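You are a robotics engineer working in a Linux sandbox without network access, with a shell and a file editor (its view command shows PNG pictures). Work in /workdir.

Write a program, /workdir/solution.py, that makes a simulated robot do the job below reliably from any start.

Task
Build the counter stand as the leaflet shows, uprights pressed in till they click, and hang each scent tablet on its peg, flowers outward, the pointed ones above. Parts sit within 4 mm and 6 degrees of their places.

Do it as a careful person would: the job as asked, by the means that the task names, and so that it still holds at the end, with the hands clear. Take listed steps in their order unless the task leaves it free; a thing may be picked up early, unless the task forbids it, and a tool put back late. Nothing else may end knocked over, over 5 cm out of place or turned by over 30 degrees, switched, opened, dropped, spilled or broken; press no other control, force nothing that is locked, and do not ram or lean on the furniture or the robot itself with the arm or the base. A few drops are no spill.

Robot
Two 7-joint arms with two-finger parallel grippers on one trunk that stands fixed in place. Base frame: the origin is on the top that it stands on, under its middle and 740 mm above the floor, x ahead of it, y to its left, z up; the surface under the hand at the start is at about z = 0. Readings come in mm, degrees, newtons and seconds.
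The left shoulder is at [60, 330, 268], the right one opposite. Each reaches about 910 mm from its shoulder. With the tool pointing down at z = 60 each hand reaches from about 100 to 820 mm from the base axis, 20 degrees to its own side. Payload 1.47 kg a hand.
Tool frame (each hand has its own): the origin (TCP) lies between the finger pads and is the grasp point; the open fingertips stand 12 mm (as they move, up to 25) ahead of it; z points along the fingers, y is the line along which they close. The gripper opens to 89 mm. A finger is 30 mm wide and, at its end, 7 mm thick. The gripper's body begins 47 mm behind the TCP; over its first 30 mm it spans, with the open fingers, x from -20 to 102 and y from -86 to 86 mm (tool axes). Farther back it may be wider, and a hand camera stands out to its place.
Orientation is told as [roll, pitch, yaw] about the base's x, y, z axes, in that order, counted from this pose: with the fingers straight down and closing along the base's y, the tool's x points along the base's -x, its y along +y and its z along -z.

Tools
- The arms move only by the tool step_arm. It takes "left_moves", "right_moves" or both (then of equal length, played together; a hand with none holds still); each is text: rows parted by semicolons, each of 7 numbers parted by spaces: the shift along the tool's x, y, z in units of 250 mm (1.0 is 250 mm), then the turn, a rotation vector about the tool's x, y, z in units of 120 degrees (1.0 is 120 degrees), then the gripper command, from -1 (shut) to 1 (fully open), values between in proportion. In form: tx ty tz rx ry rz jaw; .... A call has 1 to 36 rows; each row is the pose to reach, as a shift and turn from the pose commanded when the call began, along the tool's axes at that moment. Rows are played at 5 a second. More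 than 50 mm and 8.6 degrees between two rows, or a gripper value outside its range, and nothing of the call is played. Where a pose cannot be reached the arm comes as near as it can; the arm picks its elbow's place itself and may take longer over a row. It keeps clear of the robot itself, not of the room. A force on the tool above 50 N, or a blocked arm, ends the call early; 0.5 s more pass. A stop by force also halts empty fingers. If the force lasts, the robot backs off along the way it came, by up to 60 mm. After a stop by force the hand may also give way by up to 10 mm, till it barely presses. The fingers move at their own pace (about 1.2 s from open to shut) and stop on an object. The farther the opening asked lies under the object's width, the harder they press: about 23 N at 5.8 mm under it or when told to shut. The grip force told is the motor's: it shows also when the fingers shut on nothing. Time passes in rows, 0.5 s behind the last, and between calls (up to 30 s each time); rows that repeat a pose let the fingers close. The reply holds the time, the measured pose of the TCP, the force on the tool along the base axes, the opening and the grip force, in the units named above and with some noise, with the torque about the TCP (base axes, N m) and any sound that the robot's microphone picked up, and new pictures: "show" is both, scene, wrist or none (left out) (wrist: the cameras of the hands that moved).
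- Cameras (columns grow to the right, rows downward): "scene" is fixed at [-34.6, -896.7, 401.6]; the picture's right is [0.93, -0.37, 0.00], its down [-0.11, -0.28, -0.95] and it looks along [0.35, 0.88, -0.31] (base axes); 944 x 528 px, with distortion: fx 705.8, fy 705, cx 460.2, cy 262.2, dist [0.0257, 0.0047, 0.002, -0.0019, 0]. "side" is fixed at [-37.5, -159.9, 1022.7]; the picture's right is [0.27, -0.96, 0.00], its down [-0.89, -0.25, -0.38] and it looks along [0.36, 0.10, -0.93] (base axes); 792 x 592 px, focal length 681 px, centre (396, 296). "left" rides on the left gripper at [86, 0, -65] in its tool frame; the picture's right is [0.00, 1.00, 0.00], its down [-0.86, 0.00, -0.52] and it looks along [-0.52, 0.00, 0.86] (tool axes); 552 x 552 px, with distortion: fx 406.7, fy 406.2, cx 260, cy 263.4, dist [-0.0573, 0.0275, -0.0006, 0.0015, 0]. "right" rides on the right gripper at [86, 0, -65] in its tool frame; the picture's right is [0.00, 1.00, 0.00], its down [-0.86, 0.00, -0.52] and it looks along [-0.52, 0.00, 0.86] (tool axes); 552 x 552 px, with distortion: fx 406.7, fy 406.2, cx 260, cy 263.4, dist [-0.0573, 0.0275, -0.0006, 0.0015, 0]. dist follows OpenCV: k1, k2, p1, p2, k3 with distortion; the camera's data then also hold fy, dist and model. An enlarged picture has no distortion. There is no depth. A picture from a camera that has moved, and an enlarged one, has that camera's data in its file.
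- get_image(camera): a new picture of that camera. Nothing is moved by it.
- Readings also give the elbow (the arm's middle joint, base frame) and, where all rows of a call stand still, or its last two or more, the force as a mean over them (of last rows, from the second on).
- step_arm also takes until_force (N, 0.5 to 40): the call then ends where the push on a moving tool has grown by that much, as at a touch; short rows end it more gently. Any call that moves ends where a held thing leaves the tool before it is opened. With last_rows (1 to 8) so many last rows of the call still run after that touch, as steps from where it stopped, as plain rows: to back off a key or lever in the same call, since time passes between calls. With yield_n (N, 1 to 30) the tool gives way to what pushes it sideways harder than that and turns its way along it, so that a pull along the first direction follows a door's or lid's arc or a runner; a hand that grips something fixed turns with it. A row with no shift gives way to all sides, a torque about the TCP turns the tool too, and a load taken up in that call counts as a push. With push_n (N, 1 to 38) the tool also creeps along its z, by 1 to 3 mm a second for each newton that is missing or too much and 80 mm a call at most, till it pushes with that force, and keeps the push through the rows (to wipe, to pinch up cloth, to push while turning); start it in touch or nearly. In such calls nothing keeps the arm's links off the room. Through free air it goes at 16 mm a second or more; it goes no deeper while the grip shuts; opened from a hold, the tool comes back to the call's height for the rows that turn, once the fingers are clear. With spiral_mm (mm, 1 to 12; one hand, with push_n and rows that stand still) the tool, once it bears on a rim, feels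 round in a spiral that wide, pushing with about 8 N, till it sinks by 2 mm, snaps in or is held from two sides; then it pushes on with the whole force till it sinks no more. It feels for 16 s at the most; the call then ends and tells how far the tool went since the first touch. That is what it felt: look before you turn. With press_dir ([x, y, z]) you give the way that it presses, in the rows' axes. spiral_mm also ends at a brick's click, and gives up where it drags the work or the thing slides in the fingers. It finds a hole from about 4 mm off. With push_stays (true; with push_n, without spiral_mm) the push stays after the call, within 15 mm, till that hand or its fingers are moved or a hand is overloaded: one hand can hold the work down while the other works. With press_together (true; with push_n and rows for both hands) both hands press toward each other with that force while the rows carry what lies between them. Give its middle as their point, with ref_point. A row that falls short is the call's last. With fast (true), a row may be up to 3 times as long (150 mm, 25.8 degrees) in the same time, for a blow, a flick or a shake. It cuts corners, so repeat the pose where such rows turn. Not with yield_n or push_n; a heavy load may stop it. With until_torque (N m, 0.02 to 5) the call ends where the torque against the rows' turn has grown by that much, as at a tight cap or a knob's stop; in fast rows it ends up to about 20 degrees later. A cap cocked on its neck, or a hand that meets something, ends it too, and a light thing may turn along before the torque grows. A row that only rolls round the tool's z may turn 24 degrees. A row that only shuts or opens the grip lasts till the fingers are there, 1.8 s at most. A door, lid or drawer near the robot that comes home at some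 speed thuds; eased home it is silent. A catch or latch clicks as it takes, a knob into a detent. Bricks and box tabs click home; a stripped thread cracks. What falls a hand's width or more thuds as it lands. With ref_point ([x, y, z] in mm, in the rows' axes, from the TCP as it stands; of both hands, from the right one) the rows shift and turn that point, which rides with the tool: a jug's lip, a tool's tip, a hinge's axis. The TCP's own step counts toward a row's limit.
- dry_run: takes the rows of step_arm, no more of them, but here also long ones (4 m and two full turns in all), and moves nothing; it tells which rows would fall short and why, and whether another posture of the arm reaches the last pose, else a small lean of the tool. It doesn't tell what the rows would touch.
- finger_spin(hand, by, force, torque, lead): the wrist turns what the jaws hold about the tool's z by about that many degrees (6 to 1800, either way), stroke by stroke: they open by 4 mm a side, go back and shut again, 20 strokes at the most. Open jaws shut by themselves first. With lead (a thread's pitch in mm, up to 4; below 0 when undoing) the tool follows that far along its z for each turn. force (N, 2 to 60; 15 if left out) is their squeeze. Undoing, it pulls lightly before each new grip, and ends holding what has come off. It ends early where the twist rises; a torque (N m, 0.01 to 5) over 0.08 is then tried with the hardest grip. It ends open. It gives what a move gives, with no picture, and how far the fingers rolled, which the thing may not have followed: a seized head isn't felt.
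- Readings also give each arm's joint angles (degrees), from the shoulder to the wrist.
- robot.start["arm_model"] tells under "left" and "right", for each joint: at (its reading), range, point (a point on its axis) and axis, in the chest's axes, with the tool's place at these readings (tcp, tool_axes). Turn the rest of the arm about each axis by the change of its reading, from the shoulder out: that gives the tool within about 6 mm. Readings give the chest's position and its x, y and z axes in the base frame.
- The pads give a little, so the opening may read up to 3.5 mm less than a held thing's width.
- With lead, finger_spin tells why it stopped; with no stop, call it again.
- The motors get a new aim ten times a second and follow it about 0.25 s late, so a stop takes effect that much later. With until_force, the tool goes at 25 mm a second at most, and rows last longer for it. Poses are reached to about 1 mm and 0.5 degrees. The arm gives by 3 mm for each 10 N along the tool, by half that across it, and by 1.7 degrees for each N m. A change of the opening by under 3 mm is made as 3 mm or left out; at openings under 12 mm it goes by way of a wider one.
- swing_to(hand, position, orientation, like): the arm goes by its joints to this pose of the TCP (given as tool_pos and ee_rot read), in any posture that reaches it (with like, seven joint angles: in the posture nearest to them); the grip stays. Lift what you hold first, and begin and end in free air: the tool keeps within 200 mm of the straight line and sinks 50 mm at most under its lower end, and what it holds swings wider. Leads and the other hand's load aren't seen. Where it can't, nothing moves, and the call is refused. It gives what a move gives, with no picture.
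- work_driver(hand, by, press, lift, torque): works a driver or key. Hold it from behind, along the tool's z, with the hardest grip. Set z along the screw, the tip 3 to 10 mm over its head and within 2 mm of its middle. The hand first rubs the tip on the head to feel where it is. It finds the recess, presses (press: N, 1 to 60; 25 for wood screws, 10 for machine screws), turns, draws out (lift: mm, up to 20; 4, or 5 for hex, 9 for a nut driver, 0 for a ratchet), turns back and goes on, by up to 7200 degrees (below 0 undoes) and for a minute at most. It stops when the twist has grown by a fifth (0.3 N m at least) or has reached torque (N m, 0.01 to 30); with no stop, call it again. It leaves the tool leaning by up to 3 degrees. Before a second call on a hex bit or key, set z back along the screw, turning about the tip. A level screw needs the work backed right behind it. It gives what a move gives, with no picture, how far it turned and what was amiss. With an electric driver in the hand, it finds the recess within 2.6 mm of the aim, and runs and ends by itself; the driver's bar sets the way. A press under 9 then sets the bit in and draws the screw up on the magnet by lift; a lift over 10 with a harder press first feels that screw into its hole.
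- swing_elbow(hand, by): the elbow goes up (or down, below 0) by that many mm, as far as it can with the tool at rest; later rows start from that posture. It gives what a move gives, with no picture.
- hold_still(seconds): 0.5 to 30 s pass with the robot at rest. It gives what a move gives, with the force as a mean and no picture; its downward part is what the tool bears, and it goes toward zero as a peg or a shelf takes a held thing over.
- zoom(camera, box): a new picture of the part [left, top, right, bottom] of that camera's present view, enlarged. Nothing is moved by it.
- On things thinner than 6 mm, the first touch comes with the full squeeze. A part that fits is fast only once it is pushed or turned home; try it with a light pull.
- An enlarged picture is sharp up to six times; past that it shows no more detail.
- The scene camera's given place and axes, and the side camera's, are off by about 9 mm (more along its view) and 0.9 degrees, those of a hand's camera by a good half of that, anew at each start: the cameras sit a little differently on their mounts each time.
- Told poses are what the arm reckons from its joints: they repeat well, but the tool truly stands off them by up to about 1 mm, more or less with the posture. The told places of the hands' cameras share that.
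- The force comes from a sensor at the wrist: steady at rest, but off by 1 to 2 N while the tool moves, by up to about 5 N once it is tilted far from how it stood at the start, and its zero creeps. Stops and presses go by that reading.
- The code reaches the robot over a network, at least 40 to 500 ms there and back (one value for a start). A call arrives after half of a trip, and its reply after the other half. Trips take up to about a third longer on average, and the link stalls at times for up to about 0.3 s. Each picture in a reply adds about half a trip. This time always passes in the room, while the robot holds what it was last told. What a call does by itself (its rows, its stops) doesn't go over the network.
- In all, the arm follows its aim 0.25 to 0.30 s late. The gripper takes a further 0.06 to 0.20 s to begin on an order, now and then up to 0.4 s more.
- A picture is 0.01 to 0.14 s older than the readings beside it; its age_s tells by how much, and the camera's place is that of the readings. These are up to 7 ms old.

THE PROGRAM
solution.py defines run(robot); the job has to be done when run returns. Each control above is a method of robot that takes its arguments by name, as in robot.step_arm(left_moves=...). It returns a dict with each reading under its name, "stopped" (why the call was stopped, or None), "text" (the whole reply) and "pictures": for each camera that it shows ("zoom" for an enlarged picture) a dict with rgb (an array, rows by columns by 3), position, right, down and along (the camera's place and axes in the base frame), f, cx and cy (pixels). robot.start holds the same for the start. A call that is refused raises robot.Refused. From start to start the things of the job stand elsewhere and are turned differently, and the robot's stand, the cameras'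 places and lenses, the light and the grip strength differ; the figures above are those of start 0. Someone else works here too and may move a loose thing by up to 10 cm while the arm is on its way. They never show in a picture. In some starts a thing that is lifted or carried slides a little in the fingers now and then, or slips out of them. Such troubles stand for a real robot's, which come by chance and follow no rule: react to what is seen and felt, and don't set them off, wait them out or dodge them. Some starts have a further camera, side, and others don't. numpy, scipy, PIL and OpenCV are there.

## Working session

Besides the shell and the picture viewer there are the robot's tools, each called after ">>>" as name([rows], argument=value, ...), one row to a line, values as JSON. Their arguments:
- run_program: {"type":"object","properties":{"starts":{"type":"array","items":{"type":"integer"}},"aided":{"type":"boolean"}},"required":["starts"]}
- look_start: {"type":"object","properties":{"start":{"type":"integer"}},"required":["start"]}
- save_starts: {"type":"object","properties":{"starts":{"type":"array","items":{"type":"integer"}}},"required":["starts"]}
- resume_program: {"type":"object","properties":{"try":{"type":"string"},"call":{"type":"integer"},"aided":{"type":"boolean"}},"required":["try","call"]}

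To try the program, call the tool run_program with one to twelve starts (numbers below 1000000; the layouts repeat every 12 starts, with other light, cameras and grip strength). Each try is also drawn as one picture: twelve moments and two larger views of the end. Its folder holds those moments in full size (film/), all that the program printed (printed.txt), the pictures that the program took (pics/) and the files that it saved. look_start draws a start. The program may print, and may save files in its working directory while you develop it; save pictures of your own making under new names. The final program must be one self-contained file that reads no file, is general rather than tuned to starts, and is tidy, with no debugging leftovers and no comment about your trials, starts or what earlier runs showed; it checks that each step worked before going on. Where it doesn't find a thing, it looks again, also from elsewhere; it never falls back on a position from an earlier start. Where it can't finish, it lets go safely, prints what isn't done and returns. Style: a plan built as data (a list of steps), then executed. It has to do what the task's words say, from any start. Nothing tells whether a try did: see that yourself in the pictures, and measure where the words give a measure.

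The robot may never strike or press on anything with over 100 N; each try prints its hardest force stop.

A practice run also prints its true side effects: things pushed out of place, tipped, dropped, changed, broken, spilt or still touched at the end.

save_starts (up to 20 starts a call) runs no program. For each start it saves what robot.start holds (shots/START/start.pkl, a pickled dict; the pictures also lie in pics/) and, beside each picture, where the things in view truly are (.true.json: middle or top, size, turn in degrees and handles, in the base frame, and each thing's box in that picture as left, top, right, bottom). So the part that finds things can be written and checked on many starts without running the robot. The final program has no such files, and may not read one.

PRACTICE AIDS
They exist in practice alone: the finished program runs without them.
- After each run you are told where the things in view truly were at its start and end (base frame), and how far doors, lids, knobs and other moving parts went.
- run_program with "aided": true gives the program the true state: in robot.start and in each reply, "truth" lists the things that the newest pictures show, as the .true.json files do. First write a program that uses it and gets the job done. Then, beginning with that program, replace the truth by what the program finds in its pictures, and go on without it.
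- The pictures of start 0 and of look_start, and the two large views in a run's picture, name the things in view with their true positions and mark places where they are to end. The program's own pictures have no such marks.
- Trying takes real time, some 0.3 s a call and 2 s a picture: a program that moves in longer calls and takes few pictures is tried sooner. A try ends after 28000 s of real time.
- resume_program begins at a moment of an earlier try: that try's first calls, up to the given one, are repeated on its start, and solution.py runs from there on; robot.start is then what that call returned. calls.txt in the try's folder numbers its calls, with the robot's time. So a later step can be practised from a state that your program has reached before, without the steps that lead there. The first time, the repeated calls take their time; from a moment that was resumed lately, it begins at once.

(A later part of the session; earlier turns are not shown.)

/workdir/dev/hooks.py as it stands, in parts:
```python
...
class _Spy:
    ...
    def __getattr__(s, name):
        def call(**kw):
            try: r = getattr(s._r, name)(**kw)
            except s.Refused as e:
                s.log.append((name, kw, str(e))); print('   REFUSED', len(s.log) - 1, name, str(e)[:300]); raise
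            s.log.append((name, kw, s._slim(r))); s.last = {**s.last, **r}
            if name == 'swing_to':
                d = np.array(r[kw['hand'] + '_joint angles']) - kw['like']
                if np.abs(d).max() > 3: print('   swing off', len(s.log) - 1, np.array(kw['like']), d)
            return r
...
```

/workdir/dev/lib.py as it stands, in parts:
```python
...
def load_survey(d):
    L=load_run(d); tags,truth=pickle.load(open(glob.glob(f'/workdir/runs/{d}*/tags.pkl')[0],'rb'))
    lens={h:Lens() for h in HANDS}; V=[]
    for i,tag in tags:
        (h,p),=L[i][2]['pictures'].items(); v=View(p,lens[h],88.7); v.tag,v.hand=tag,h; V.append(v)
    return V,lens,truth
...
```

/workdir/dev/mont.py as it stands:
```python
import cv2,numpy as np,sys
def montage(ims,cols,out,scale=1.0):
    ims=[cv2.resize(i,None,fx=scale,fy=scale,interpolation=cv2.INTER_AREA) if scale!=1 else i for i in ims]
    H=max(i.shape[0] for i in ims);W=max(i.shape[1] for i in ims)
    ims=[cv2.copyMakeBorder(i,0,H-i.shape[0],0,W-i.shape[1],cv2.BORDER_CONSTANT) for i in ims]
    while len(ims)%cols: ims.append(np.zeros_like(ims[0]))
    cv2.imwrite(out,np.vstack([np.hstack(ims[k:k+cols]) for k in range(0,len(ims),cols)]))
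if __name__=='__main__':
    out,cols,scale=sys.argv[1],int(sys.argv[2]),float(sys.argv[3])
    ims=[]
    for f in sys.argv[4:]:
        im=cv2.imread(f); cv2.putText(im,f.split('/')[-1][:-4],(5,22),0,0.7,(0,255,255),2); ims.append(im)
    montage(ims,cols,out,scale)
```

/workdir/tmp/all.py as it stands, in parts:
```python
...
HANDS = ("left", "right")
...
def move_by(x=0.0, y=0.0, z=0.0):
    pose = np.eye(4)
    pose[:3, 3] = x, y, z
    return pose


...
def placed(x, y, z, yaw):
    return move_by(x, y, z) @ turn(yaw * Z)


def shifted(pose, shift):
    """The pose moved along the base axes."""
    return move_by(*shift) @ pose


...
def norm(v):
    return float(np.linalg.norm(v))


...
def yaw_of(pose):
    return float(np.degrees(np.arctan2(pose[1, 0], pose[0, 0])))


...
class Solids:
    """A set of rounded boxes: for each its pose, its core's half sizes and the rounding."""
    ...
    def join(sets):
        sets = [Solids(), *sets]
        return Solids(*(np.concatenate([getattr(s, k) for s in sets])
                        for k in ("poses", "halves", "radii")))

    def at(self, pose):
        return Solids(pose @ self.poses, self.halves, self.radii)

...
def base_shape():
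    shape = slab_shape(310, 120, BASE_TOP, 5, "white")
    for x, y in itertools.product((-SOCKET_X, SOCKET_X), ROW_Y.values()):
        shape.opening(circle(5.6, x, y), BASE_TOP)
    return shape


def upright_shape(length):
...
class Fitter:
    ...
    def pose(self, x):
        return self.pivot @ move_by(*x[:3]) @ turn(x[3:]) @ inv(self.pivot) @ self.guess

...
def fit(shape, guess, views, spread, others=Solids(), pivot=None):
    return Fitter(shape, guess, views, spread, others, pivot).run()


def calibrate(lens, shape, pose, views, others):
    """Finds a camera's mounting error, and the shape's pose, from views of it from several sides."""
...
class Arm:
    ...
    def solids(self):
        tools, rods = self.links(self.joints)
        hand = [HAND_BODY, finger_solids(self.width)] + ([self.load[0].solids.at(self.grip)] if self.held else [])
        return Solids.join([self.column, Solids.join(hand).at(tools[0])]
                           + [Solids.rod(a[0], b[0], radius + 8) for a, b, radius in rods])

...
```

View /workdir/tmp/a.png

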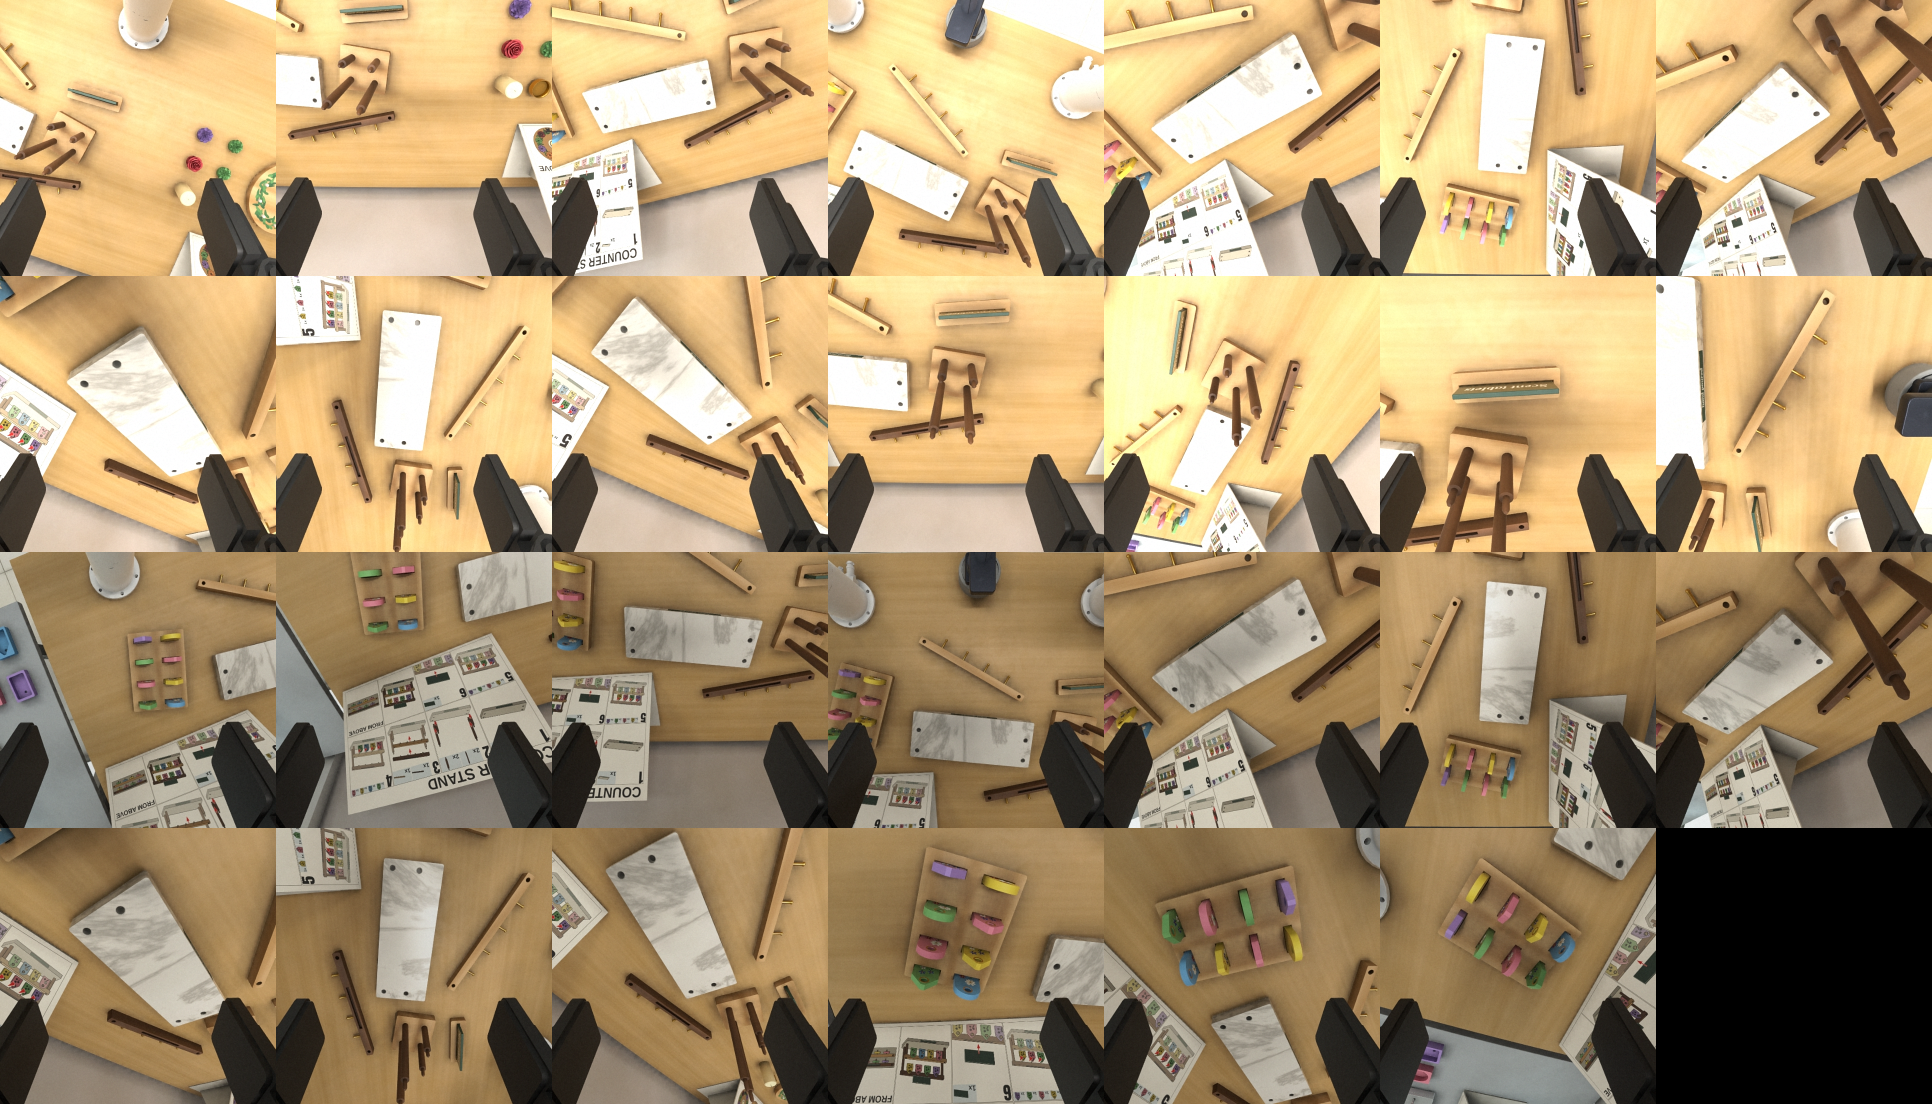

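```bash
cd /workdir; sed -i 's/if np.abs(d).max() > 3: print/if np.abs(d).max() > 15: print/' dev/hooks.py; cat src/0[1-5]*.py dev/survey0.py dev/hooks.py > solution.py
```

```text
(no output)
```

>>> run_program(starts=[12,13,14,16,17,18,19,20,21,22,23], aided=true)

```text
start 12: the program ran to its end; ended at 121 s after 67 calls; force stops 0; side effects: none; picture: runs/009_start12/film.png
truly, at the start (base frame, mm): marble stand base middle [354.0, -73.0, 12.0], turned -87.0 degrees; plain peg rail middle [145.0, -10.0, 11.0], turned -81.0 degrees; arched scent tablet middle [266.0, -389.0, 37.0], turned -99.0 degrees; arched scent tablet middle [171.0, -305.0, 37.0], turned -99.0 degrees; arched scent tablet middle [329.0, -330.0, 37.0], turned -99.0 degrees; arched scent tablet middle [212.0, -381.0, 37.0], turned -99.0 degrees; slotted peg rail middle [527.0, 99.0, 11.0], turned -78.0 degrees; pointed scent tablet middle [160.0, -373.0, 37.0], turned -99.0 degrees; pointed scent tablet middle [318.0, -398.0, 37.0], turned -99.0 degrees; pointed scent tablet middle [223.0, -314.0, 37.0], turned -99.0 degrees; pointed scent tablet middle [276.0, -322.0, 37.0], turned -99.0 degrees; header sign middle [214.0, 229.0, 31.0], turned -112.0 degrees; short upright middle [341.0, 262.0, 65.0], turned -93.0 degrees; short upright middle [338.0, 206.0, 65.0], turned -93.0 degrees; tall upright middle [390.0, 259.0, 107.0], turned -93.0 degrees; tall upright middle [388.0, 203.0, 107.0], turned -93.0 degrees
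truly, at the end (base frame, mm): marble stand base middle [354.0, -73.0, 12.0], turned -87.0 degrees; plain peg rail middle [145.0, -10.0, 11.0], turned -81.0 degrees; arched scent tablet middle [266.0, -389.0, 37.0], turned -99.0 degrees; arched scent tablet middle [171.0, -305.0, 37.0], turned -99.0 degrees; arched scent tablet middle [329.0, -330.0, 37.0], turned -99.0 degrees; arched scent tablet middle [212.0, -381.0, 37.0], turned -99.0 degrees; slotted peg rail middle [527.0, 99.0, 11.0], turned -78.0 degrees; pointed scent tablet middle [160.0, -373.0, 37.0], turned -99.0 degrees; pointed scent tablet middle [318.0, -398.0, 37.0], turned -99.0 degrees; pointed scent tablet middle [223.0, -314.0, 37.0], turned -99.0 degrees; pointed scent tablet middle [276.0, -322.0, 37.0], turned -99.0 degrees; header sign middle [214.0, 229.0, 31.0], turned -112.0 degrees; short upright middle [341.0, 262.0, 65.0], turned -93.0 degrees; short upright middle [338.0, 206.0, 65.0], turned -93.0 degrees; tall upright middle [390.0, 259.0, 107.0], turned -93.0 degrees; tall upright middle [388.0, 203.0, 107.0], turned -93.0 degrees
   swing off 20 [ 72.7  -1.7  -1.2 100.3  -5.6  84.1 135.1] [-16.8  -0.1  16.5   0.1   0.6  -0.1  -0.3]
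calls 67 robot time 120.2 cpu 4

start 13: the program ran to its end; ended at 103 s after 61 calls; force stops 0; side effects: none; picture: runs/009_start13/film.png
truly, at the start (base frame, mm): marble stand base middle [271.0, 79.0, 12.0], turned -113.0 degrees; plain peg rail middle [93.0, 68.0, 11.0], turned -85.0 degrees; arched scent tablet middle [397.0, -239.0, 37.0], turned -75.0 degrees; arched scent tablet middle [276.0, -202.0, 37.0], turned -75.0 degrees; arched scent tablet middle [430.0, -160.0, 37.0], turned -75.0 degrees; arched scent tablet middle [345.0, -254.0, 37.0], turned -75.0 degrees; slotted peg rail middle [462.0, 143.0, 11.0], turned -89.0 degrees; pointed scent tablet middle [293.0, -267.0, 37.0], turned -75.0 degrees; pointed scent tablet middle [448.0, -226.0, 37.0], turned -75.0 degrees; pointed scent tablet middle [327.0, -188.0, 37.0], turned -75.0 degrees; pointed scent tablet middle [379.0, -174.0, 37.0], turned -75.0 degrees; header sign middle [194.0, 337.0, 31.0], turned -58.0 degrees; short upright middle [326.0, 393.0, 65.0], turned -104.0 degrees; short upright middle [313.0, 339.0, 65.0], turned -104.0 degrees; tall upright middle [375.0, 381.0, 107.0], turned -104.0 degrees; tall upright middle [361.0, 327.0, 107.0], turned -104.0 degrees
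truly, at the end (base frame, mm): marble stand base middle [271.0, 79.0, 12.0], turned -113.0 degrees; plain peg rail middle [93.0, 68.0, 11.0], turned -85.0 degrees; arched scent tablet middle [397.0, -239.0, 37.0], turned -75.0 degrees; arched scent tablet middle [276.0, -202.0, 37.0], turned -75.0 degrees; arched scent tablet middle [430.0, -160.0, 37.0], turned -75.0 degrees; arched scent tablet middle [345.0, -254.0, 37.0], turned -75.0 degrees; slotted peg rail middle [462.0, 143.0, 11.0], turned -89.0 degrees; pointed scent tablet middle [293.0, -267.0, 37.0], turned -75.0 degrees; pointed scent tablet middle [448.0, -226.0, 37.0], turned -75.0 degrees; pointed scent tablet middle [327.0, -188.0, 37.0], turned -75.0 degrees; pointed scent tablet middle [379.0, -174.0, 37.0], turned -75.0 degrees; header sign middle [194.0, 337.0, 31.0], turned -58.0 degrees; short upright middle [326.0, 393.0, 65.0], turned -104.0 degrees; short upright middle [313.0, 339.0, 65.0], turned -104.0 degrees; tall upright middle [375.0, 381.0, 107.0], turned -104.0 degrees; tall upright middle [361.0, 327.0, 107.0], turned -104.0 degrees
calls 61 robot time 103.0 cpu 4

start 14: the program ran to its end; ended at 96 s after 64 calls; force stops 0; side effects: none; picture: runs/009_start14/film.png
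truly, at the start (base frame, mm): marble stand base middle [360.0, -24.0, 12.0], turned -86.0 degrees; plain peg rail middle [157.0, 8.0, 11.0], turned -112.0 degrees; arched scent tablet middle [373.0, -340.0, 37.0], turned -80.0 degrees; arched scent tablet middle [256.0, -291.0, 37.0], turned -80.0 degrees; arched scent tablet middle [414.0, -264.0, 37.0], turned -80.0 degrees; arched scent tablet middle [320.0, -349.0, 37.0], turned -80.0 degrees; slotted peg rail middle [540.0, 192.0, 11.0], turned 80.0 degrees; pointed scent tablet middle [267.0, -358.0, 37.0], turned -80.0 degrees; pointed scent tablet middle [425.0, -331.0, 37.0], turned -80.0 degrees; pointed scent tablet middle [308.0, -282.0, 37.0], turned -80.0 degrees; pointed scent tablet middle [361.0, -273.0, 37.0], turned -80.0 degrees; header sign middle [194.0, 248.0, 31.0], turned -103.0 degrees; short upright middle [395.0, 242.0, 65.0], turned -97.0 degrees; short upright middle [388.0, 186.0, 65.0], turned -97.0 degrees; tall upright middle [445.0, 236.0, 107.0], turned -97.0 degrees; tall upright middle [438.0, 180.0, 107.0], turned -97.0 degrees
truly, at the end (base frame, mm): marble stand base middle [360.0, -24.0, 12.0], turned -86.0 degrees; plain peg rail middle [157.0, 8.0, 11.0], turned -112.0 degrees; arched scent tablet middle [373.0, -340.0, 37.0], turned -80.0 degrees; arched scent tablet middle [256.0, -291.0, 37.0], turned -80.0 degrees; arched scent tablet middle [414.0, -264.0, 37.0], turned -80.0 degrees; arched scent tablet middle [320.0, -349.0, 37.0], turned -80.0 degrees; slotted peg rail middle [540.0, 192.0, 11.0], turned 80.0 degrees; pointed scent tablet middle [267.0, -358.0, 37.0], turned -80.0 degrees; pointed scent tablet middle [425.0, -331.0, 37.0], turned -80.0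 degrees; pointed scent tablet middle [308.0, -282.0, 37.0], turned -80.0 degrees; pointed scent tablet middle [361.0, -273.0, 37.0], turned -80.0 degrees; header sign middle [194.0, 248.0, 31.0], turned -103.0 degrees; short upright middle [395.0, 242.0, 65.0], turned -97.0 degrees; short upright middle [388.0, 186.0, 65.0], turned -97.0 degrees; tall upright middle [445.0, 236.0, 107.0], turned -97.0 degrees; tall upright middle [438.0, 180.0, 107.0], turned -97.0 degrees
no clear way was found for the arm
calls 64 robot time 95.7 cpu 5

start 16: the program ran to its end; ended at 100 s after 69 calls; force stops 0; side effects: none; picture: runs/009_start16/film.png
truly, at the start (base frame, mm): marble stand base middle [387.0, -31.0, 12.0], turned -100.0 degrees; plain peg rail middle [255.0, -26.0, 11.0], turned -90.0 degrees; arched scent tablet middle [358.0, -334.0, 37.0], turned -93.0 degrees; arched scent tablet middle [255.0, -261.0, 37.0], turned -93.0 degrees; arched scent tablet middle [415.0, -269.0, 37.0], turned -93.0 degrees; arched scent tablet middle [304.0, -332.0, 37.0], turned -93.0 degrees; slotted peg rail middle [617.0, 161.0, 11.0], turned 72.0 degrees; pointed scent tablet middle [252.0, -329.0, 37.0], turned -93.0 degrees; pointed scent tablet middle [411.0, -337.0, 37.0], turned -93.0 degrees; pointed scent tablet middle [308.0, -264.0, 37.0], turned -93.0 degrees; pointed scent tablet middle [362.0, -266.0, 37.0], turned -93.0 degrees; header sign middle [212.0, 267.0, 31.0], turned -113.0 degrees; short upright middle [419.0, 299.0, 65.0], turned -70.0 degrees; short upright middle [439.0, 247.0, 65.0], turned -70.0 degrees; tall upright middle [466.0, 317.0, 107.0], turned -70.0 degrees; tall upright middle [486.0, 264.0, 107.0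], turned -70.0 degrees
truly, at the end (base frame, mm): marble stand base middle [387.0, -31.0, 12.0], turned -100.0 degrees; plain peg rail middle [255.0, -26.0, 11.0], turned -90.0 degrees; arched scent tablet middle [358.0, -334.0, 37.0], turned -93.0 degrees; arched scent tablet middle [255.0, -261.0, 37.0], turned -93.0 degrees; arched scent tablet middle [415.0, -269.0, 37.0], turned -93.0 degrees; arched scent tablet middle [304.0, -332.0, 37.0], turned -93.0 degrees; slotted peg rail middle [617.0, 161.0, 11.0], turned 72.0 degrees; pointed scent tablet middle [252.0, -329.0, 37.0], turned -93.0 degrees; pointed scent tablet middle [411.0, -337.0, 37.0], turned -93.0 degrees; pointed scent tablet middle [308.0, -264.0, 37.0], turned -93.0 degrees; pointed scent tablet middle [362.0, -266.0, 37.0], turned -93.0 degrees; header sign middle [212.0, 267.0, 31.0], turned -113.0 degrees; short upright middle [419.0, 299.0, 65.0], turned -70.0 degrees; short upright middle [439.0, 247.0, 65.0], turned -70.0 degrees; tall upright middle [466.0, 317.0, 107.0], turned -70.0 degrees; tall upright middle [486.0, 264.0, 107.0], turned -70.0 degrees
calls 69 robot time 99.9 cpu 4

start 17: the program ran to its end; ended at 101 s after 68 calls; force stops 0; side effects: none; picture: runs/009_start17/film.png
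truly, at the start (base frame, mm): marble stand base middle [367.0, -5.0, 12.0], turned -84.0 degrees; plain peg rail middle [193.0, 68.0, 11.0], turned 77.0 degrees; arched scent tablet middle [286.0, -342.0, 37.0], turned -85.0 degrees; arched scent tablet middle [174.0, -283.0, 37.0], turned -85.0 degrees; arched scent tablet middle [334.0, -270.0, 37.0], turned -85.0 degrees; arched scent tablet middle [232.0, -347.0, 37.0], turned -85.0 degrees; slotted peg rail middle [482.0, -20.0, 11.0], turned -90.0 degrees; pointed scent tablet middle [180.0, -351.0, 37.0], turned -85.0 degrees; pointed scent tablet middle [339.0, -338.0, 37.0], turned -85.0 degrees; pointed scent tablet middle [227.0, -279.0, 37.0], turned -85.0 degrees; pointed scent tablet middle [281.0, -274.0, 37.0], turned -85.0 degrees; header sign middle [290.0, 265.0, 31.0], turned -86.0 degrees; short upright middle [374.0, 276.0, 65.0], turned -82.0 degrees; short upright middle [382.0, 220.0, 65.0], turned -82.0 degrees; tall upright middle [424.0, 282.0, 107.0], turned -82.0 degrees; tall upright middle [431.0, 227.0, 107.0], turned -82.0 degrees
truly, at the end (base frame, mm): marble stand base middle [367.0, -5.0, 12.0], turned -84.0 degrees; plain peg rail middle [193.0, 68.0, 11.0], turned 77.0 degrees; arched scent tablet middle [286.0, -342.0, 37.0], turned -85.0 degrees; arched scent tablet middle [174.0, -283.0, 37.0], turned -85.0 degrees; arched scent tablet middle [334.0, -270.0, 37.0], turned -85.0 degrees; arched scent tablet middle [232.0, -347.0, 37.0], turned -85.0 degrees; slotted peg rail middle [482.0, -20.0, 11.0], turned -90.0 degrees; pointed scent tablet middle [180.0, -351.0, 37.0], turned -85.0 degrees; pointed scent tablet middle [339.0, -338.0, 37.0], turned -85.0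 degrees; pointed scent tablet middle [227.0, -279.0, 37.0], turned -85.0 degrees; pointed scent tablet middle [281.0, -274.0, 37.0], turned -85.0 degrees; header sign middle [290.0, 265.0, 31.0], turned -86.0 degrees; short upright middle [374.0, 276.0, 65.0], turned -82.0 degrees; short upright middle [382.0, 220.0, 65.0], turned -82.0 degrees; tall upright middle [424.0, 282.0, 107.0], turned -82.0 degrees; tall upright middle [431.0, 227.0, 107.0], turned -82.0 degrees
calls 68 robot time 100.9 cpu 4

start 18: the program ran to its end; ended at 106 s after 62 calls; force stops 0; side effects: none; picture: runs/009_start18/film.png
truly, at the start (base frame, mm): marble stand base middle [324.0, -136.0, 12.0], turned -83.0 degrees; plain peg rail middle [155.0, 3.0, 11.0], turned 74.0 degrees; arched scent tablet middle [281.0, -450.0, 37.0], turned -97.0 degrees; arched scent tablet middle [182.0, -370.0, 37.0], turned -97.0 degrees; arched scent tablet middle [341.0, -388.0, 37.0], turned -97.0 degrees; arched scent tablet middle [227.0, -443.0, 37.0], turned -97.0 degrees; slotted peg rail middle [477.0, -115.0, 11.0], turned -92.0 degrees; pointed scent tablet middle [175.0, -437.0, 37.0], turned -97.0 degrees; pointed scent tablet middle [334.0, -456.0, 37.0], turned -97.0 degrees; pointed scent tablet middle [235.0, -376.0, 37.0], turned -97.0 degrees; pointed scent tablet middle [289.0, -382.0, 37.0], turned -97.0 degrees; header sign middle [285.0, 128.0, 31.0], turned -79.0 degrees; short upright middle [411.0, 171.0, 65.0], turned -81.0 degrees; short upright middle [420.0, 116.0, 65.0], turned -81.0 degrees; tall upright middle [460.0, 179.0, 107.0], turned -81.0 degrees; tall upright middle [469.0, 124.0, 107.0], turned -81.0 degrees
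truly, at the end (base frame, mm): marble stand base middle [324.0, -136.0, 12.0], turned -83.0 degrees; plain peg rail middle [155.0, 3.0, 11.0], turned 74.0 degrees; arched scent tablet middle [281.0, -450.0, 37.0], turned -97.0 degrees; arched scent tablet middle [182.0, -370.0, 37.0], turned -97.0 degrees; arched scent tablet middle [341.0, -388.0, 37.0], turned -97.0 degrees; arched scent tablet middle [227.0, -443.0, 37.0], turned -97.0 degrees; slotted peg rail middle [477.0, -115.0, 11.0], turned -92.0 degrees; pointed scent tablet middle [175.0, -437.0, 37.0], turned -97.0 degrees; pointed scent tablet middle [334.0, -456.0, 37.0], turned -97.0 degrees; pointed scent tablet middle [235.0, -376.0, 37.0], turned -97.0 degrees; pointed scent tablet middle [289.0, -382.0, 37.0], turned -97.0 degrees; header sign middle [285.0, 128.0, 31.0], turned -79.0 degrees; short upright middle [411.0, 171.0, 65.0], turned -81.0 degrees; short upright middle [420.0, 116.0, 65.0], turned -81.0 degrees; tall upright middle [460.0, 179.0, 107.0], turned -81.0 degrees; tall upright middle [469.0, 124.0, 107.0], turned -81.0 degrees
   REFUSED 23 swing_to it found no way there; nothing moved
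a swing was refused: it found no way there; nothing moved
calls 62 robot time 105.1 cpu 4

start 19: the program ran to its end; ended at 127 s after 66 calls; force stops 0; side effects: none; picture: runs/009_start19/film.png
truly, at the start (base frame, mm): marble stand base middle [371.0, -18.0, 12.0], turned -86.0 degrees; plain peg rail middle [208.0, -36.0, 11.0], turned -87.0 degrees; arched scent tablet middle [444.0, -351.0, 37.0], turned -53.0 degrees; arched scent tablet middle [317.0, -361.0, 37.0], turned -53.0 degrees; arched scent tablet middle [446.0, -265.0, 37.0], turned -53.0 degrees; arched scent tablet middle [401.0, -383.0, 37.0], turned -53.0 degrees; slotted peg rail middle [493.0, -46.0, 11.0], turned -90.0 degrees; pointed scent tablet middle [358.0, -415.0, 37.0], turned -53.0 degrees; pointed scent tablet middle [486.0, -319.0, 37.0], turned -53.0 degrees; pointed scent tablet middle [360.0, -329.0, 37.0], turned -53.0 degrees; pointed scent tablet middle [403.0, -297.0, 37.0], turned -53.0 degrees; header sign middle [269.0, 267.0, 31.0], turned -96.0 degrees; short upright middle [436.0, 279.0, 65.0], turned -108.0 degrees; short upright middle [419.0, 226.0, 65.0], turned -108.0 degrees; tall upright middle [484.0, 264.0, 107.0], turned -108.0 degrees; tall upright middle [466.0, 211.0, 107.0], turned -108.0 degrees
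truly, at the end (base frame, mm): marble stand base middle [371.0, -18.0, 12.0], turned -86.0 degrees; plain peg rail middle [208.0, -36.0, 11.0], turned -87.0 degrees; arched scent tablet middle [444.0, -351.0, 37.0], turned -53.0 degrees; arched scent tablet middle [317.0, -361.0, 37.0], turned -53.0 degrees; arched scent tablet middle [446.0, -265.0, 37.0], turned -53.0 degrees; arched scent tablet middle [401.0, -383.0, 37.0], turned -53.0 degrees; slotted peg rail middle [493.0, -46.0, 11.0], turned -90.0 degrees; pointed scent tablet middle [358.0, -415.0, 37.0], turned -53.0 degrees; pointed scent tablet middle [486.0, -319.0, 37.0], turned -53.0 degrees; pointed scent tablet middle [360.0, -329.0, 37.0], turned -53.0 degrees; pointed scent tablet middle [403.0, -297.0, 37.0], turned -53.0 degrees; header sign middle [269.0, 267.0, 31.0], turned -96.0 degrees; short upright middle [436.0, 279.0, 65.0], turned -108.0 degrees; short upright middle [419.0, 226.0, 65.0], turned -108.0 degrees; tall upright middle [484.0, 264.0, 107.0], turned -108.0 degrees; tall upright middle [466.0, 211.0, 107.0], turned -108.0 degrees
no clear way was found for the arm
calls 66 robot time 126.1 cpu 4

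start 20: the program ran to its end; ended at 109 s after 71 calls; force stops 0; side effects: none; picture: runs/009_start20/film.png
truly, at the start (base frame, mm): marble stand base middle [360.0, 74.0, 12.0], turned -94.0 degrees; plain peg rail middle [167.0, 55.0, 11.0], turned 112.0 degrees; arched scent tablet middle [348.0, -266.0, 37.0], turned -107.0 degrees; arched scent tablet middle [265.0, -170.0, 37.0], turned -107.0 degrees; arched scent tablet middle [418.0, -216.0, 37.0], turned -107.0 degrees; arched scent tablet middle [296.0, -250.0, 37.0], turned -107.0 degrees; slotted peg rail middle [489.0, 63.0, 11.0], turned -88.0 degrees; pointed scent tablet middle [246.0, -235.0, 37.0], turned -107.0 degrees; pointed scent tablet middle [399.0, -281.0, 37.0], turned -107.0 degrees; pointed scent tablet middle [316.0, -185.0, 37.0], turned -107.0 degrees; pointed scent tablet middle [368.0, -201.0, 37.0], turned -107.0 degrees; header sign middle [364.0, 360.0, 31.0], turned -82.0 degrees; short upright middle [504.0, 341.0, 65.0], turned -68.0 degrees; short upright middle [525.0, 289.0, 65.0], turned -68.0 degrees; tall upright middle [550.0, 360.0, 107.0], turned -68.0 degrees; tall upright middle [571.0, 308.0, 107.0], turned -68.0 degrees
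truly, at the end (base frame, mm): marble stand base middle [360.0, 74.0, 12.0], turned -94.0 degrees; plain peg rail middle [167.0, 55.0, 11.0], turned 112.0 degrees; arched scent tablet middle [348.0, -266.0, 37.0], turned -107.0 degrees; arched scent tablet middle [265.0, -170.0, 37.0], turned -107.0 degrees; arched scent tablet middle [418.0, -216.0, 37.0], turned -107.0 degrees; arched scent tablet middle [296.0, -250.0, 37.0], turned -107.0 degrees; slotted peg rail middle [489.0, 63.0, 11.0], turned -88.0 degrees; pointed scent tablet middle [246.0, -235.0, 37.0], turned -107.0 degrees; pointed scent tablet middle [399.0, -281.0, 37.0], turned -107.0 degrees; pointed scent tablet middle [316.0, -185.0, 37.0], turned -107.0 degrees; pointed scent tablet middle [368.0, -201.0, 37.0], turned -107.0 degrees; header sign middle [364.0, 360.0, 31.0], turned -82.0 degrees; short upright middle [504.0, 341.0, 65.0], turned -68.0 degrees; short upright middle [525.0, 289.0, 65.0], turned -68.0 degrees; tall upright middle [550.0, 360.0, 107.0], turned -68.0 degrees; tall upright middle [571.0, 308.0, 107.0], turned -68.0 degrees
calls 71 robot time 108.8 cpu 4

start 21: the program ran to its end; ended at 113 s after 70 calls; force stops 0; side effects: none; picture: runs/009_start21/film.png
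truly, at the start (base frame, mm): marble stand base middle [383.0, -17.0, 12.0], turned -93.0 degrees; plain peg rail middle [150.0, -20.0, 11.0], turned 117.0 degrees; arched scent tablet middle [399.0, -313.0, 37.0], turned -97.0 degrees; arched scent tablet middle [301.0, -232.0, 37.0], turned -97.0 degrees; arched scent tablet middle [460.0, -252.0, 37.0], turned -97.0 degrees; arched scent tablet middle [345.0, -306.0, 37.0], turned -97.0 degrees; slotted peg rail middle [608.0, 169.0, 11.0], turned 79.0 degrees; pointed scent tablet middle [293.0, -299.0, 37.0], turned -97.0 degrees; pointed scent tablet middle [451.0, -320.0, 37.0], turned -97.0 degrees; pointed scent tablet middle [354.0, -239.0, 37.0], turned -97.0 degrees; pointed scent tablet middle [408.0, -246.0, 37.0], turned -97.0 degrees; header sign middle [290.0, 236.0, 31.0], turned -104.0 degrees; short upright middle [382.0, 290.0, 65.0], turned -96.0 degrees; short upright middle [377.0, 234.0, 65.0], turned -96.0 degrees; tall upright middle [432.0, 285.0, 107.0], turned -96.0 degrees; tall upright middle [426.0, 229.0, 107.0], turned -96.0 degrees
truly, at the end (base frame, mm): marble stand base middle [383.0, -17.0, 12.0], turned -93.0 degrees; plain peg rail middle [150.0, -20.0, 11.0], turned 117.0 degrees; arched scent tablet middle [399.0, -313.0, 37.0], turned -97.0 degrees; arched scent tablet middle [301.0, -232.0, 37.0], turned -97.0 degrees; arched scent tablet middle [460.0, -252.0, 37.0], turned -97.0 degrees; arched scent tablet middle [345.0, -306.0, 37.0], turned -97.0 degrees; slotted peg rail middle [608.0, 169.0, 11.0], turned 79.0 degrees; pointed scent tablet middle [293.0, -299.0, 37.0], turned -97.0 degrees; pointed scent tablet middle [451.0, -320.0, 37.0], turned -97.0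 degrees; pointed scent tablet middle [354.0, -239.0, 37.0], turned -97.0 degrees; pointed scent tablet middle [408.0, -246.0, 37.0], turned -97.0 degrees; header sign middle [290.0, 236.0, 31.0], turned -104.0 degrees; short upright middle [382.0, 290.0, 65.0], turned -96.0 degrees; short upright middle [377.0, 234.0, 65.0], turned -96.0 degrees; tall upright middle [432.0, 285.0, 107.0], turned -96.0 degrees; tall upright middle [426.0, 229.0, 107.0], turned -96.0 degrees
calls 70 robot time 112.5 cpu 4

start 22: the program ran to its end; ended at 112 s after 69 calls; force stops 0; side effects: none; picture: runs/009_start22/film.png
truly, at the start (base frame, mm): marble stand base middle [369.0, 73.0, 12.0], turned -90.0 degrees; plain peg rail middle [173.0, 107.0, 11.0], turned 58.0 degrees; arched scent tablet middle [269.0, -219.0, 37.0], turned -78.0 degrees; arched scent tablet middle [149.0, -176.0, 37.0], turned -78.0 degrees; arched scent tablet middle [306.0, -141.0, 37.0], turned -78.0 degrees; arched scent tablet middle [216.0, -231.0, 37.0], turned -78.0 degrees; slotted peg rail middle [475.0, 85.0, 11.0], turned -87.0 degrees; pointed scent tablet middle [164.0, -242.0, 37.0], turned -78.0 degrees; pointed scent tablet middle [320.0, -208.0, 37.0], turned -78.0 degrees; pointed scent tablet middle [201.0, -164.0, 37.0], turned -78.0 degrees; pointed scent tablet middle [254.0, -153.0, 37.0], turned -78.0 degrees; header sign middle [327.0, 349.0, 31.0], turned -77.0 degrees; short upright middle [506.0, 344.0, 65.0], turned -70.0 degrees; short upright middle [525.0, 292.0, 65.0], turned -70.0 degrees; tall upright middle [553.0, 361.0, 107.0], turned -70.0 degrees; tall upright middle [572.0, 309.0, 107.0], turned -70.0 degrees
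truly, at the end (base frame, mm): marble stand base middle [369.0, 73.0, 12.0], turned -90.0 degrees; plain peg rail middle [173.0, 107.0, 11.0], turned 58.0 degrees; arched scent tablet middle [269.0, -219.0, 37.0], turned -78.0 degrees; arched scent tablet middle [149.0, -176.0, 37.0], turned -78.0 degrees; arched scent tablet middle [306.0, -141.0, 37.0], turned -78.0 degrees; arched scent tablet middle [216.0, -231.0, 37.0], turned -78.0 degrees; slotted peg rail middle [475.0, 85.0, 11.0], turned -87.0 degrees; pointed scent tablet middle [164.0, -242.0, 37.0], turned -78.0 degrees; pointed scent tablet middle [320.0, -208.0, 37.0], turned -78.0 degrees; pointed scent tablet middle [201.0, -164.0, 37.0], turned -78.0 degrees; pointed scent tablet middle [254.0, -153.0, 37.0], turned -78.0 degrees; header sign middle [327.0, 349.0, 31.0], turned -77.0 degrees; short upright middle [506.0, 344.0, 65.0], turned -70.0 degrees; short upright middle [525.0, 292.0, 65.0], turned -70.0 degrees; tall upright middle [553.0, 361.0, 107.0], turned -70.0 degrees; tall upright middle [572.0, 309.0, 107.0], turned -70.0 degrees
calls 69 robot time 111.9 cpu 4

start 23: the program ran to its end; ended at 104 s after 67 calls; force stops 0; side effects: none; picture: runs/009_start23/film.png
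truly, at the start (base frame, mm): marble stand base middle [363.0, 89.0, 12.0], turned -89.0 degrees; plain peg rail middle [189.0, 117.0, 11.0], turned 113.0 degrees; arched scent tablet middle [255.0, -202.0, 37.0], turned -94.0 degrees; arched scent tablet middle [153.0, -127.0, 37.0], turned -94.0 degrees; arched scent tablet middle [312.0, -137.0, 37.0], turned -94.0 degrees; arched scent tablet middle [201.0, -198.0, 37.0], turned -94.0 degrees; slotted peg rail middle [470.0, 78.0, 11.0], turned -92.0 degrees; pointed scent tablet middle [148.0, -195.0, 37.0], turned -94.0 degrees; pointed scent tablet middle [308.0, -205.0, 37.0], turned -94.0 degrees; pointed scent tablet middle [206.0, -130.0, 37.0], turned -94.0 degrees; pointed scent tablet middle [260.0, -134.0, 37.0], turned -94.0 degrees; header sign middle [221.0, 354.0, 31.0], turned -117.0 degrees; short upright middle [495.0, 363.0, 65.0], turned -112.0 degrees; short upright middle [474.0, 312.0, 65.0], turned -112.0 degrees; tall upright middle [541.0, 345.0, 107.0], turned -112.0 degrees; tall upright middle [520.0, 293.0, 107.0], turned -112.0 degrees
truly, at the end (base frame, mm): marble stand base middle [363.0, 89.0, 12.0], turned -89.0 degrees; plain peg rail middle [189.0, 117.0, 11.0], turned 113.0 degrees; arched scent tablet middle [255.0, -202.0, 37.0], turned -94.0 degrees; arched scent tablet middle [153.0, -127.0, 37.0], turned -94.0 degrees; arched scent tablet middle [312.0, -137.0, 37.0], turned -94.0 degrees; arched scent tablet middle [201.0, -198.0, 37.0], turned -94.0 degrees; slotted peg rail middle [470.0, 78.0, 11.0], turned -92.0 degrees; pointed scent tablet middle [148.0, -195.0, 37.0], turned -94.0 degrees; pointed scent tablet middle [308.0, -205.0, 37.0], turned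 -94.0 degrees; pointed scent tablet middle [206.0, -130.0, 37.0], turned -94.0 degrees; pointed scent tablet middle [260.0, -134.0, 37.0], turned -94.0 degrees; header sign middle [221.0, 354.0, 31.0], turned -117.0 degrees; short upright middle [495.0, 363.0, 65.0], turned -112.0 degrees; short upright middle [474.0, 312.0, 65.0], turned -112.0 degrees; tall upright middle [541.0, 345.0, 107.0], turned -112.0 degrees; tall upright middle [520.0, 293.0, 107.0], turned -112.0 degrees
calls 67 robot time 103.3 cpu 4
```

```bash
cd /workdir; ls runs | tail -12
```

```text
008_start15
009_start12
009_start13
009_start14
009_start16
009_start17
009_start18
009_start19
009_start20
009_start21
009_start22
009_start23
```

```bash
cd /workdir; cat >> dev/lib.py <<'E'
SURVEYS=sorted(d.split('/')[-1] for d in glob.glob('/workdir/runs/00[89]_*'))
def truth_things(truth):
    """name -> list of poses (foot frames)"""
    out={}
    for t in truth:
        n=t['name']; p=placed(*t['centre'][:2],t['foot_top_z'][0],t['yaw'])
        if 'rail' in n: p=p@move_by(0,13,0)
        if not any(norm(p[:3,3]-q[:3,3])<5 for q in out.get(n,[])): out.setdefault(n,[]).append(p)
    return out
E
cat > dev/t4.py <<'E'
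from lib import *
B=base_shape(); out={}
for d in SURVEYS:
    V,lens,truth=load_survey(d); T=truth_things(truth); g=T['marble stand base'][0]
    others=Solids.join([upright_shape(198 if 'tall' in n else 114).solids.at(p) for n in T if 'upright' in n for p in T[n]])
    for h in HANDS:
        vs=[v for v in V if v.hand==h and v.tag=='calib']
        p=calibrate(lens[h],B,shifted(g,(3,-3,0)),vs,others)
        F=[fit(B,p,[v],(2,2,2,0,0,1),others) for v in vs]
        print(d[4:],h[0],lens[h].error,'base-truth',p[:3,3]-g[:3,3],'%.2f'%(yaw_of(p)-yaw_of(g)),'scatter',np.std([f.pose[:3,3] for f in F],0),np.array([f.score for f in F]))
        out[d,h]=lens[h].error
pickle.dump(out,open('tmp/lenses.pkl','wb'))
E
python3 dev/t4.py
```

```text
start15 l [ 6.33 -1.64 -3.72 -0.4  -0.25 -0.05] base-truth [0.62 1.58 2.06] 0.08 scatter [0.37 0.43 0.89] [0.84 0.99 0.89 0.91 1.   0.92]
start15 r [-0.15  3.32  4.88 -0.34  0.07  0.13] base-truth [-1.07  1.22  0.7 ] 0.36 scatter [0.28 0.38 0.64] [0.84 1.   0.91 0.92 1.   0.96]
start12 l [-0.26  2.28 11.85 -0.54  0.33  0.03] base-truth [0.43 0.7  0.1 ] -0.28 scatter [0.07 0.17 0.19] [0.91 1.   0.97 0.96 1.   0.86]
start12 r [-6.23  3.34 -0.66 -0.31  0.05 -0.21] base-truth [-0.3   0.12  0.54] -0.22 scatter [0.11 0.14 0.21] [0.89 1.   0.95 0.98 1.   0.82]
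start13 l [-2.93  3.61  2.53 -0.37 -0.01  0.77] base-truth [0.33 0.11 0.34] -0.60 scatter [0.33 0.38 0.47] [0.83 1.   0.82 0.96 1.   0.9 ]
start13 r [ 3.73 -3.21 -7.66 -0.    0.31  0.69] base-truth [-0.15 -0.67  0.54] -0.49 scatter [0.18 0.22 0.58] [0.76 1.   0.93 0.97 1.   0.76]
start14 l [-2.23  1.16  8.13 -0.53  0.8  -0.28] base-truth [ 0.78 -0.8   0.09] 0.13 scatter [0.33 0.38 0.22] [0.89 1.   0.97 0.98 1.   0.84]
start14 r [-0.62  4.33  1.45  0.17 -0.16  0.33] base-truth [ 0.69  0.36 -1.1 ] -0.23 scatter [0.12 0.08 0.21] [0.92 1.   0.99 1.   0.94]
start16 l [ 0.69  3.02  8.   -0.5  -0.02 -0.47] base-truth [-1.04 -2.03  0.04] -0.37 scatter [0.33 0.25 0.64] [0.78 1.   0.9  0.87 1.   0.98]
start16 r [ 7.43 -6.01 -4.89 -0.68 -0.49 -1.05] base-truth [ 0.27  1.14 -1.92] 0.37 scatter [1.9  0.67 1.59] [0.73 1.   0.78 0.86 1.   0.85]
start17 l [ 5.92  3.51 -6.59 -0.16 -0.15  0.31] base-truth [0.22 0.68 0.96] -0.29 scatter [0.2  0.5  0.34] [0.95 1.   0.83 0.91 1.   0.82]
start17 r [ -2.39   0.59 -13.17  -0.36  -0.32  -0.05] base-truth [-0.71 -0.02  0.55] 0.15 scatter [0.31 0.74 0.53] [0.95 1.   0.9  0.91 1.   0.94]
start18 l [-4.68 -6.98  9.31 -0.03  0.34 -0.16] base-truth [0.61 0.42 0.41] 0.56 scatter [0.22 0.15 0.24] [0.96 1.   0.93 0.94 1.  ]
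start18 r [-0.51  1.64  1.38 -0.11  0.11 -0.2 ] base-truth [0.18 0.51 0.95] 0.21 scatter [0.09 0.28 0.11] [0.95 1.   0.96 0.97 1.   0.78]
start19 l [-0.99 -1.75  3.14  0.14 -0.22 -0.12] base-truth [-0.76  0.49  0.24] -0.25 scatter [0.17 0.1  0.13] [0.88 1.   0.98 1.   0.84]
start19 r [-2.62 -2.59 -5.48 -0.15  0.03 -0.61] base-truth [0.42 0.91 2.22] -0.21 scatter [0.41 0.15 0.28] [0.85 1.   0.98 0.9  1.   0.92]
start20 l [-1.13 -2.38 -1.21 -0.15  0.45  0.12] base-truth [ 0.81 -0.29  0.07] 0.06 scatter [0.3  0.09 0.55] [0.84 1.   0.95 0.98 1.   0.89]
start20 r [ 0.18 -1.51 -2.02 -0.4   0.51  0.43] base-truth [-0.04  0.14  1.63] 0.42 scatter [0.32 0.43 0.43] [0.85 1.   0.96 0.83 1.   0.84]
start21 l [-1.79  3.36  7.89 -0.06  0.29 -0.4 ] base-truth [-0.81  0.36  0.04] 0.72 scatter [0.31 0.13 0.48] [0.84 0.99 0.93 0.87 0.99 0.93]
start21 r [ 4.02  1.86 -9.8  -0.21  0.24  0.25] base-truth [-0.92 -0.83  0.33] 0.45 scatter [0.3  0.34 0.76] [0.86 1.   0.91 0.93 1.   0.83]
start22 l [ -2.16  -3.16 -16.06  -0.14  -0.28   0.24] base-truth [-0.95  0.31  1.28] -0.34 scatter [0.3  0.5  0.29] [0.82 1.   0.92 0.91 1.   0.87]
start22 r [-2.27  1.45 10.02 -0.22 -0.62 -0.29] base-truth [ 0.15 -0.13  1.57] -0.31 scatter [0.14 0.26 0.19] [0.85 0.99 0.92 0.91 1.   0.88]
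start23 l [-0.24  1.55 -3.8  -0.18  0.01 -0.13] base-truth [0.77 1.16 0.38] -0.14 scatter [0.15 0.27 0.21] [0.86 1.   0.83 0.98 1.   0.93]
start23 r [-1.24  2.94 -5.77  0.15  0.08 -0.23] base-truth [0.15 0.82 1.6 ] -0.24 scatter [0.2  0.2  0.32] [0.91 1.   0.99 0.93 1.   0.9 ]
```

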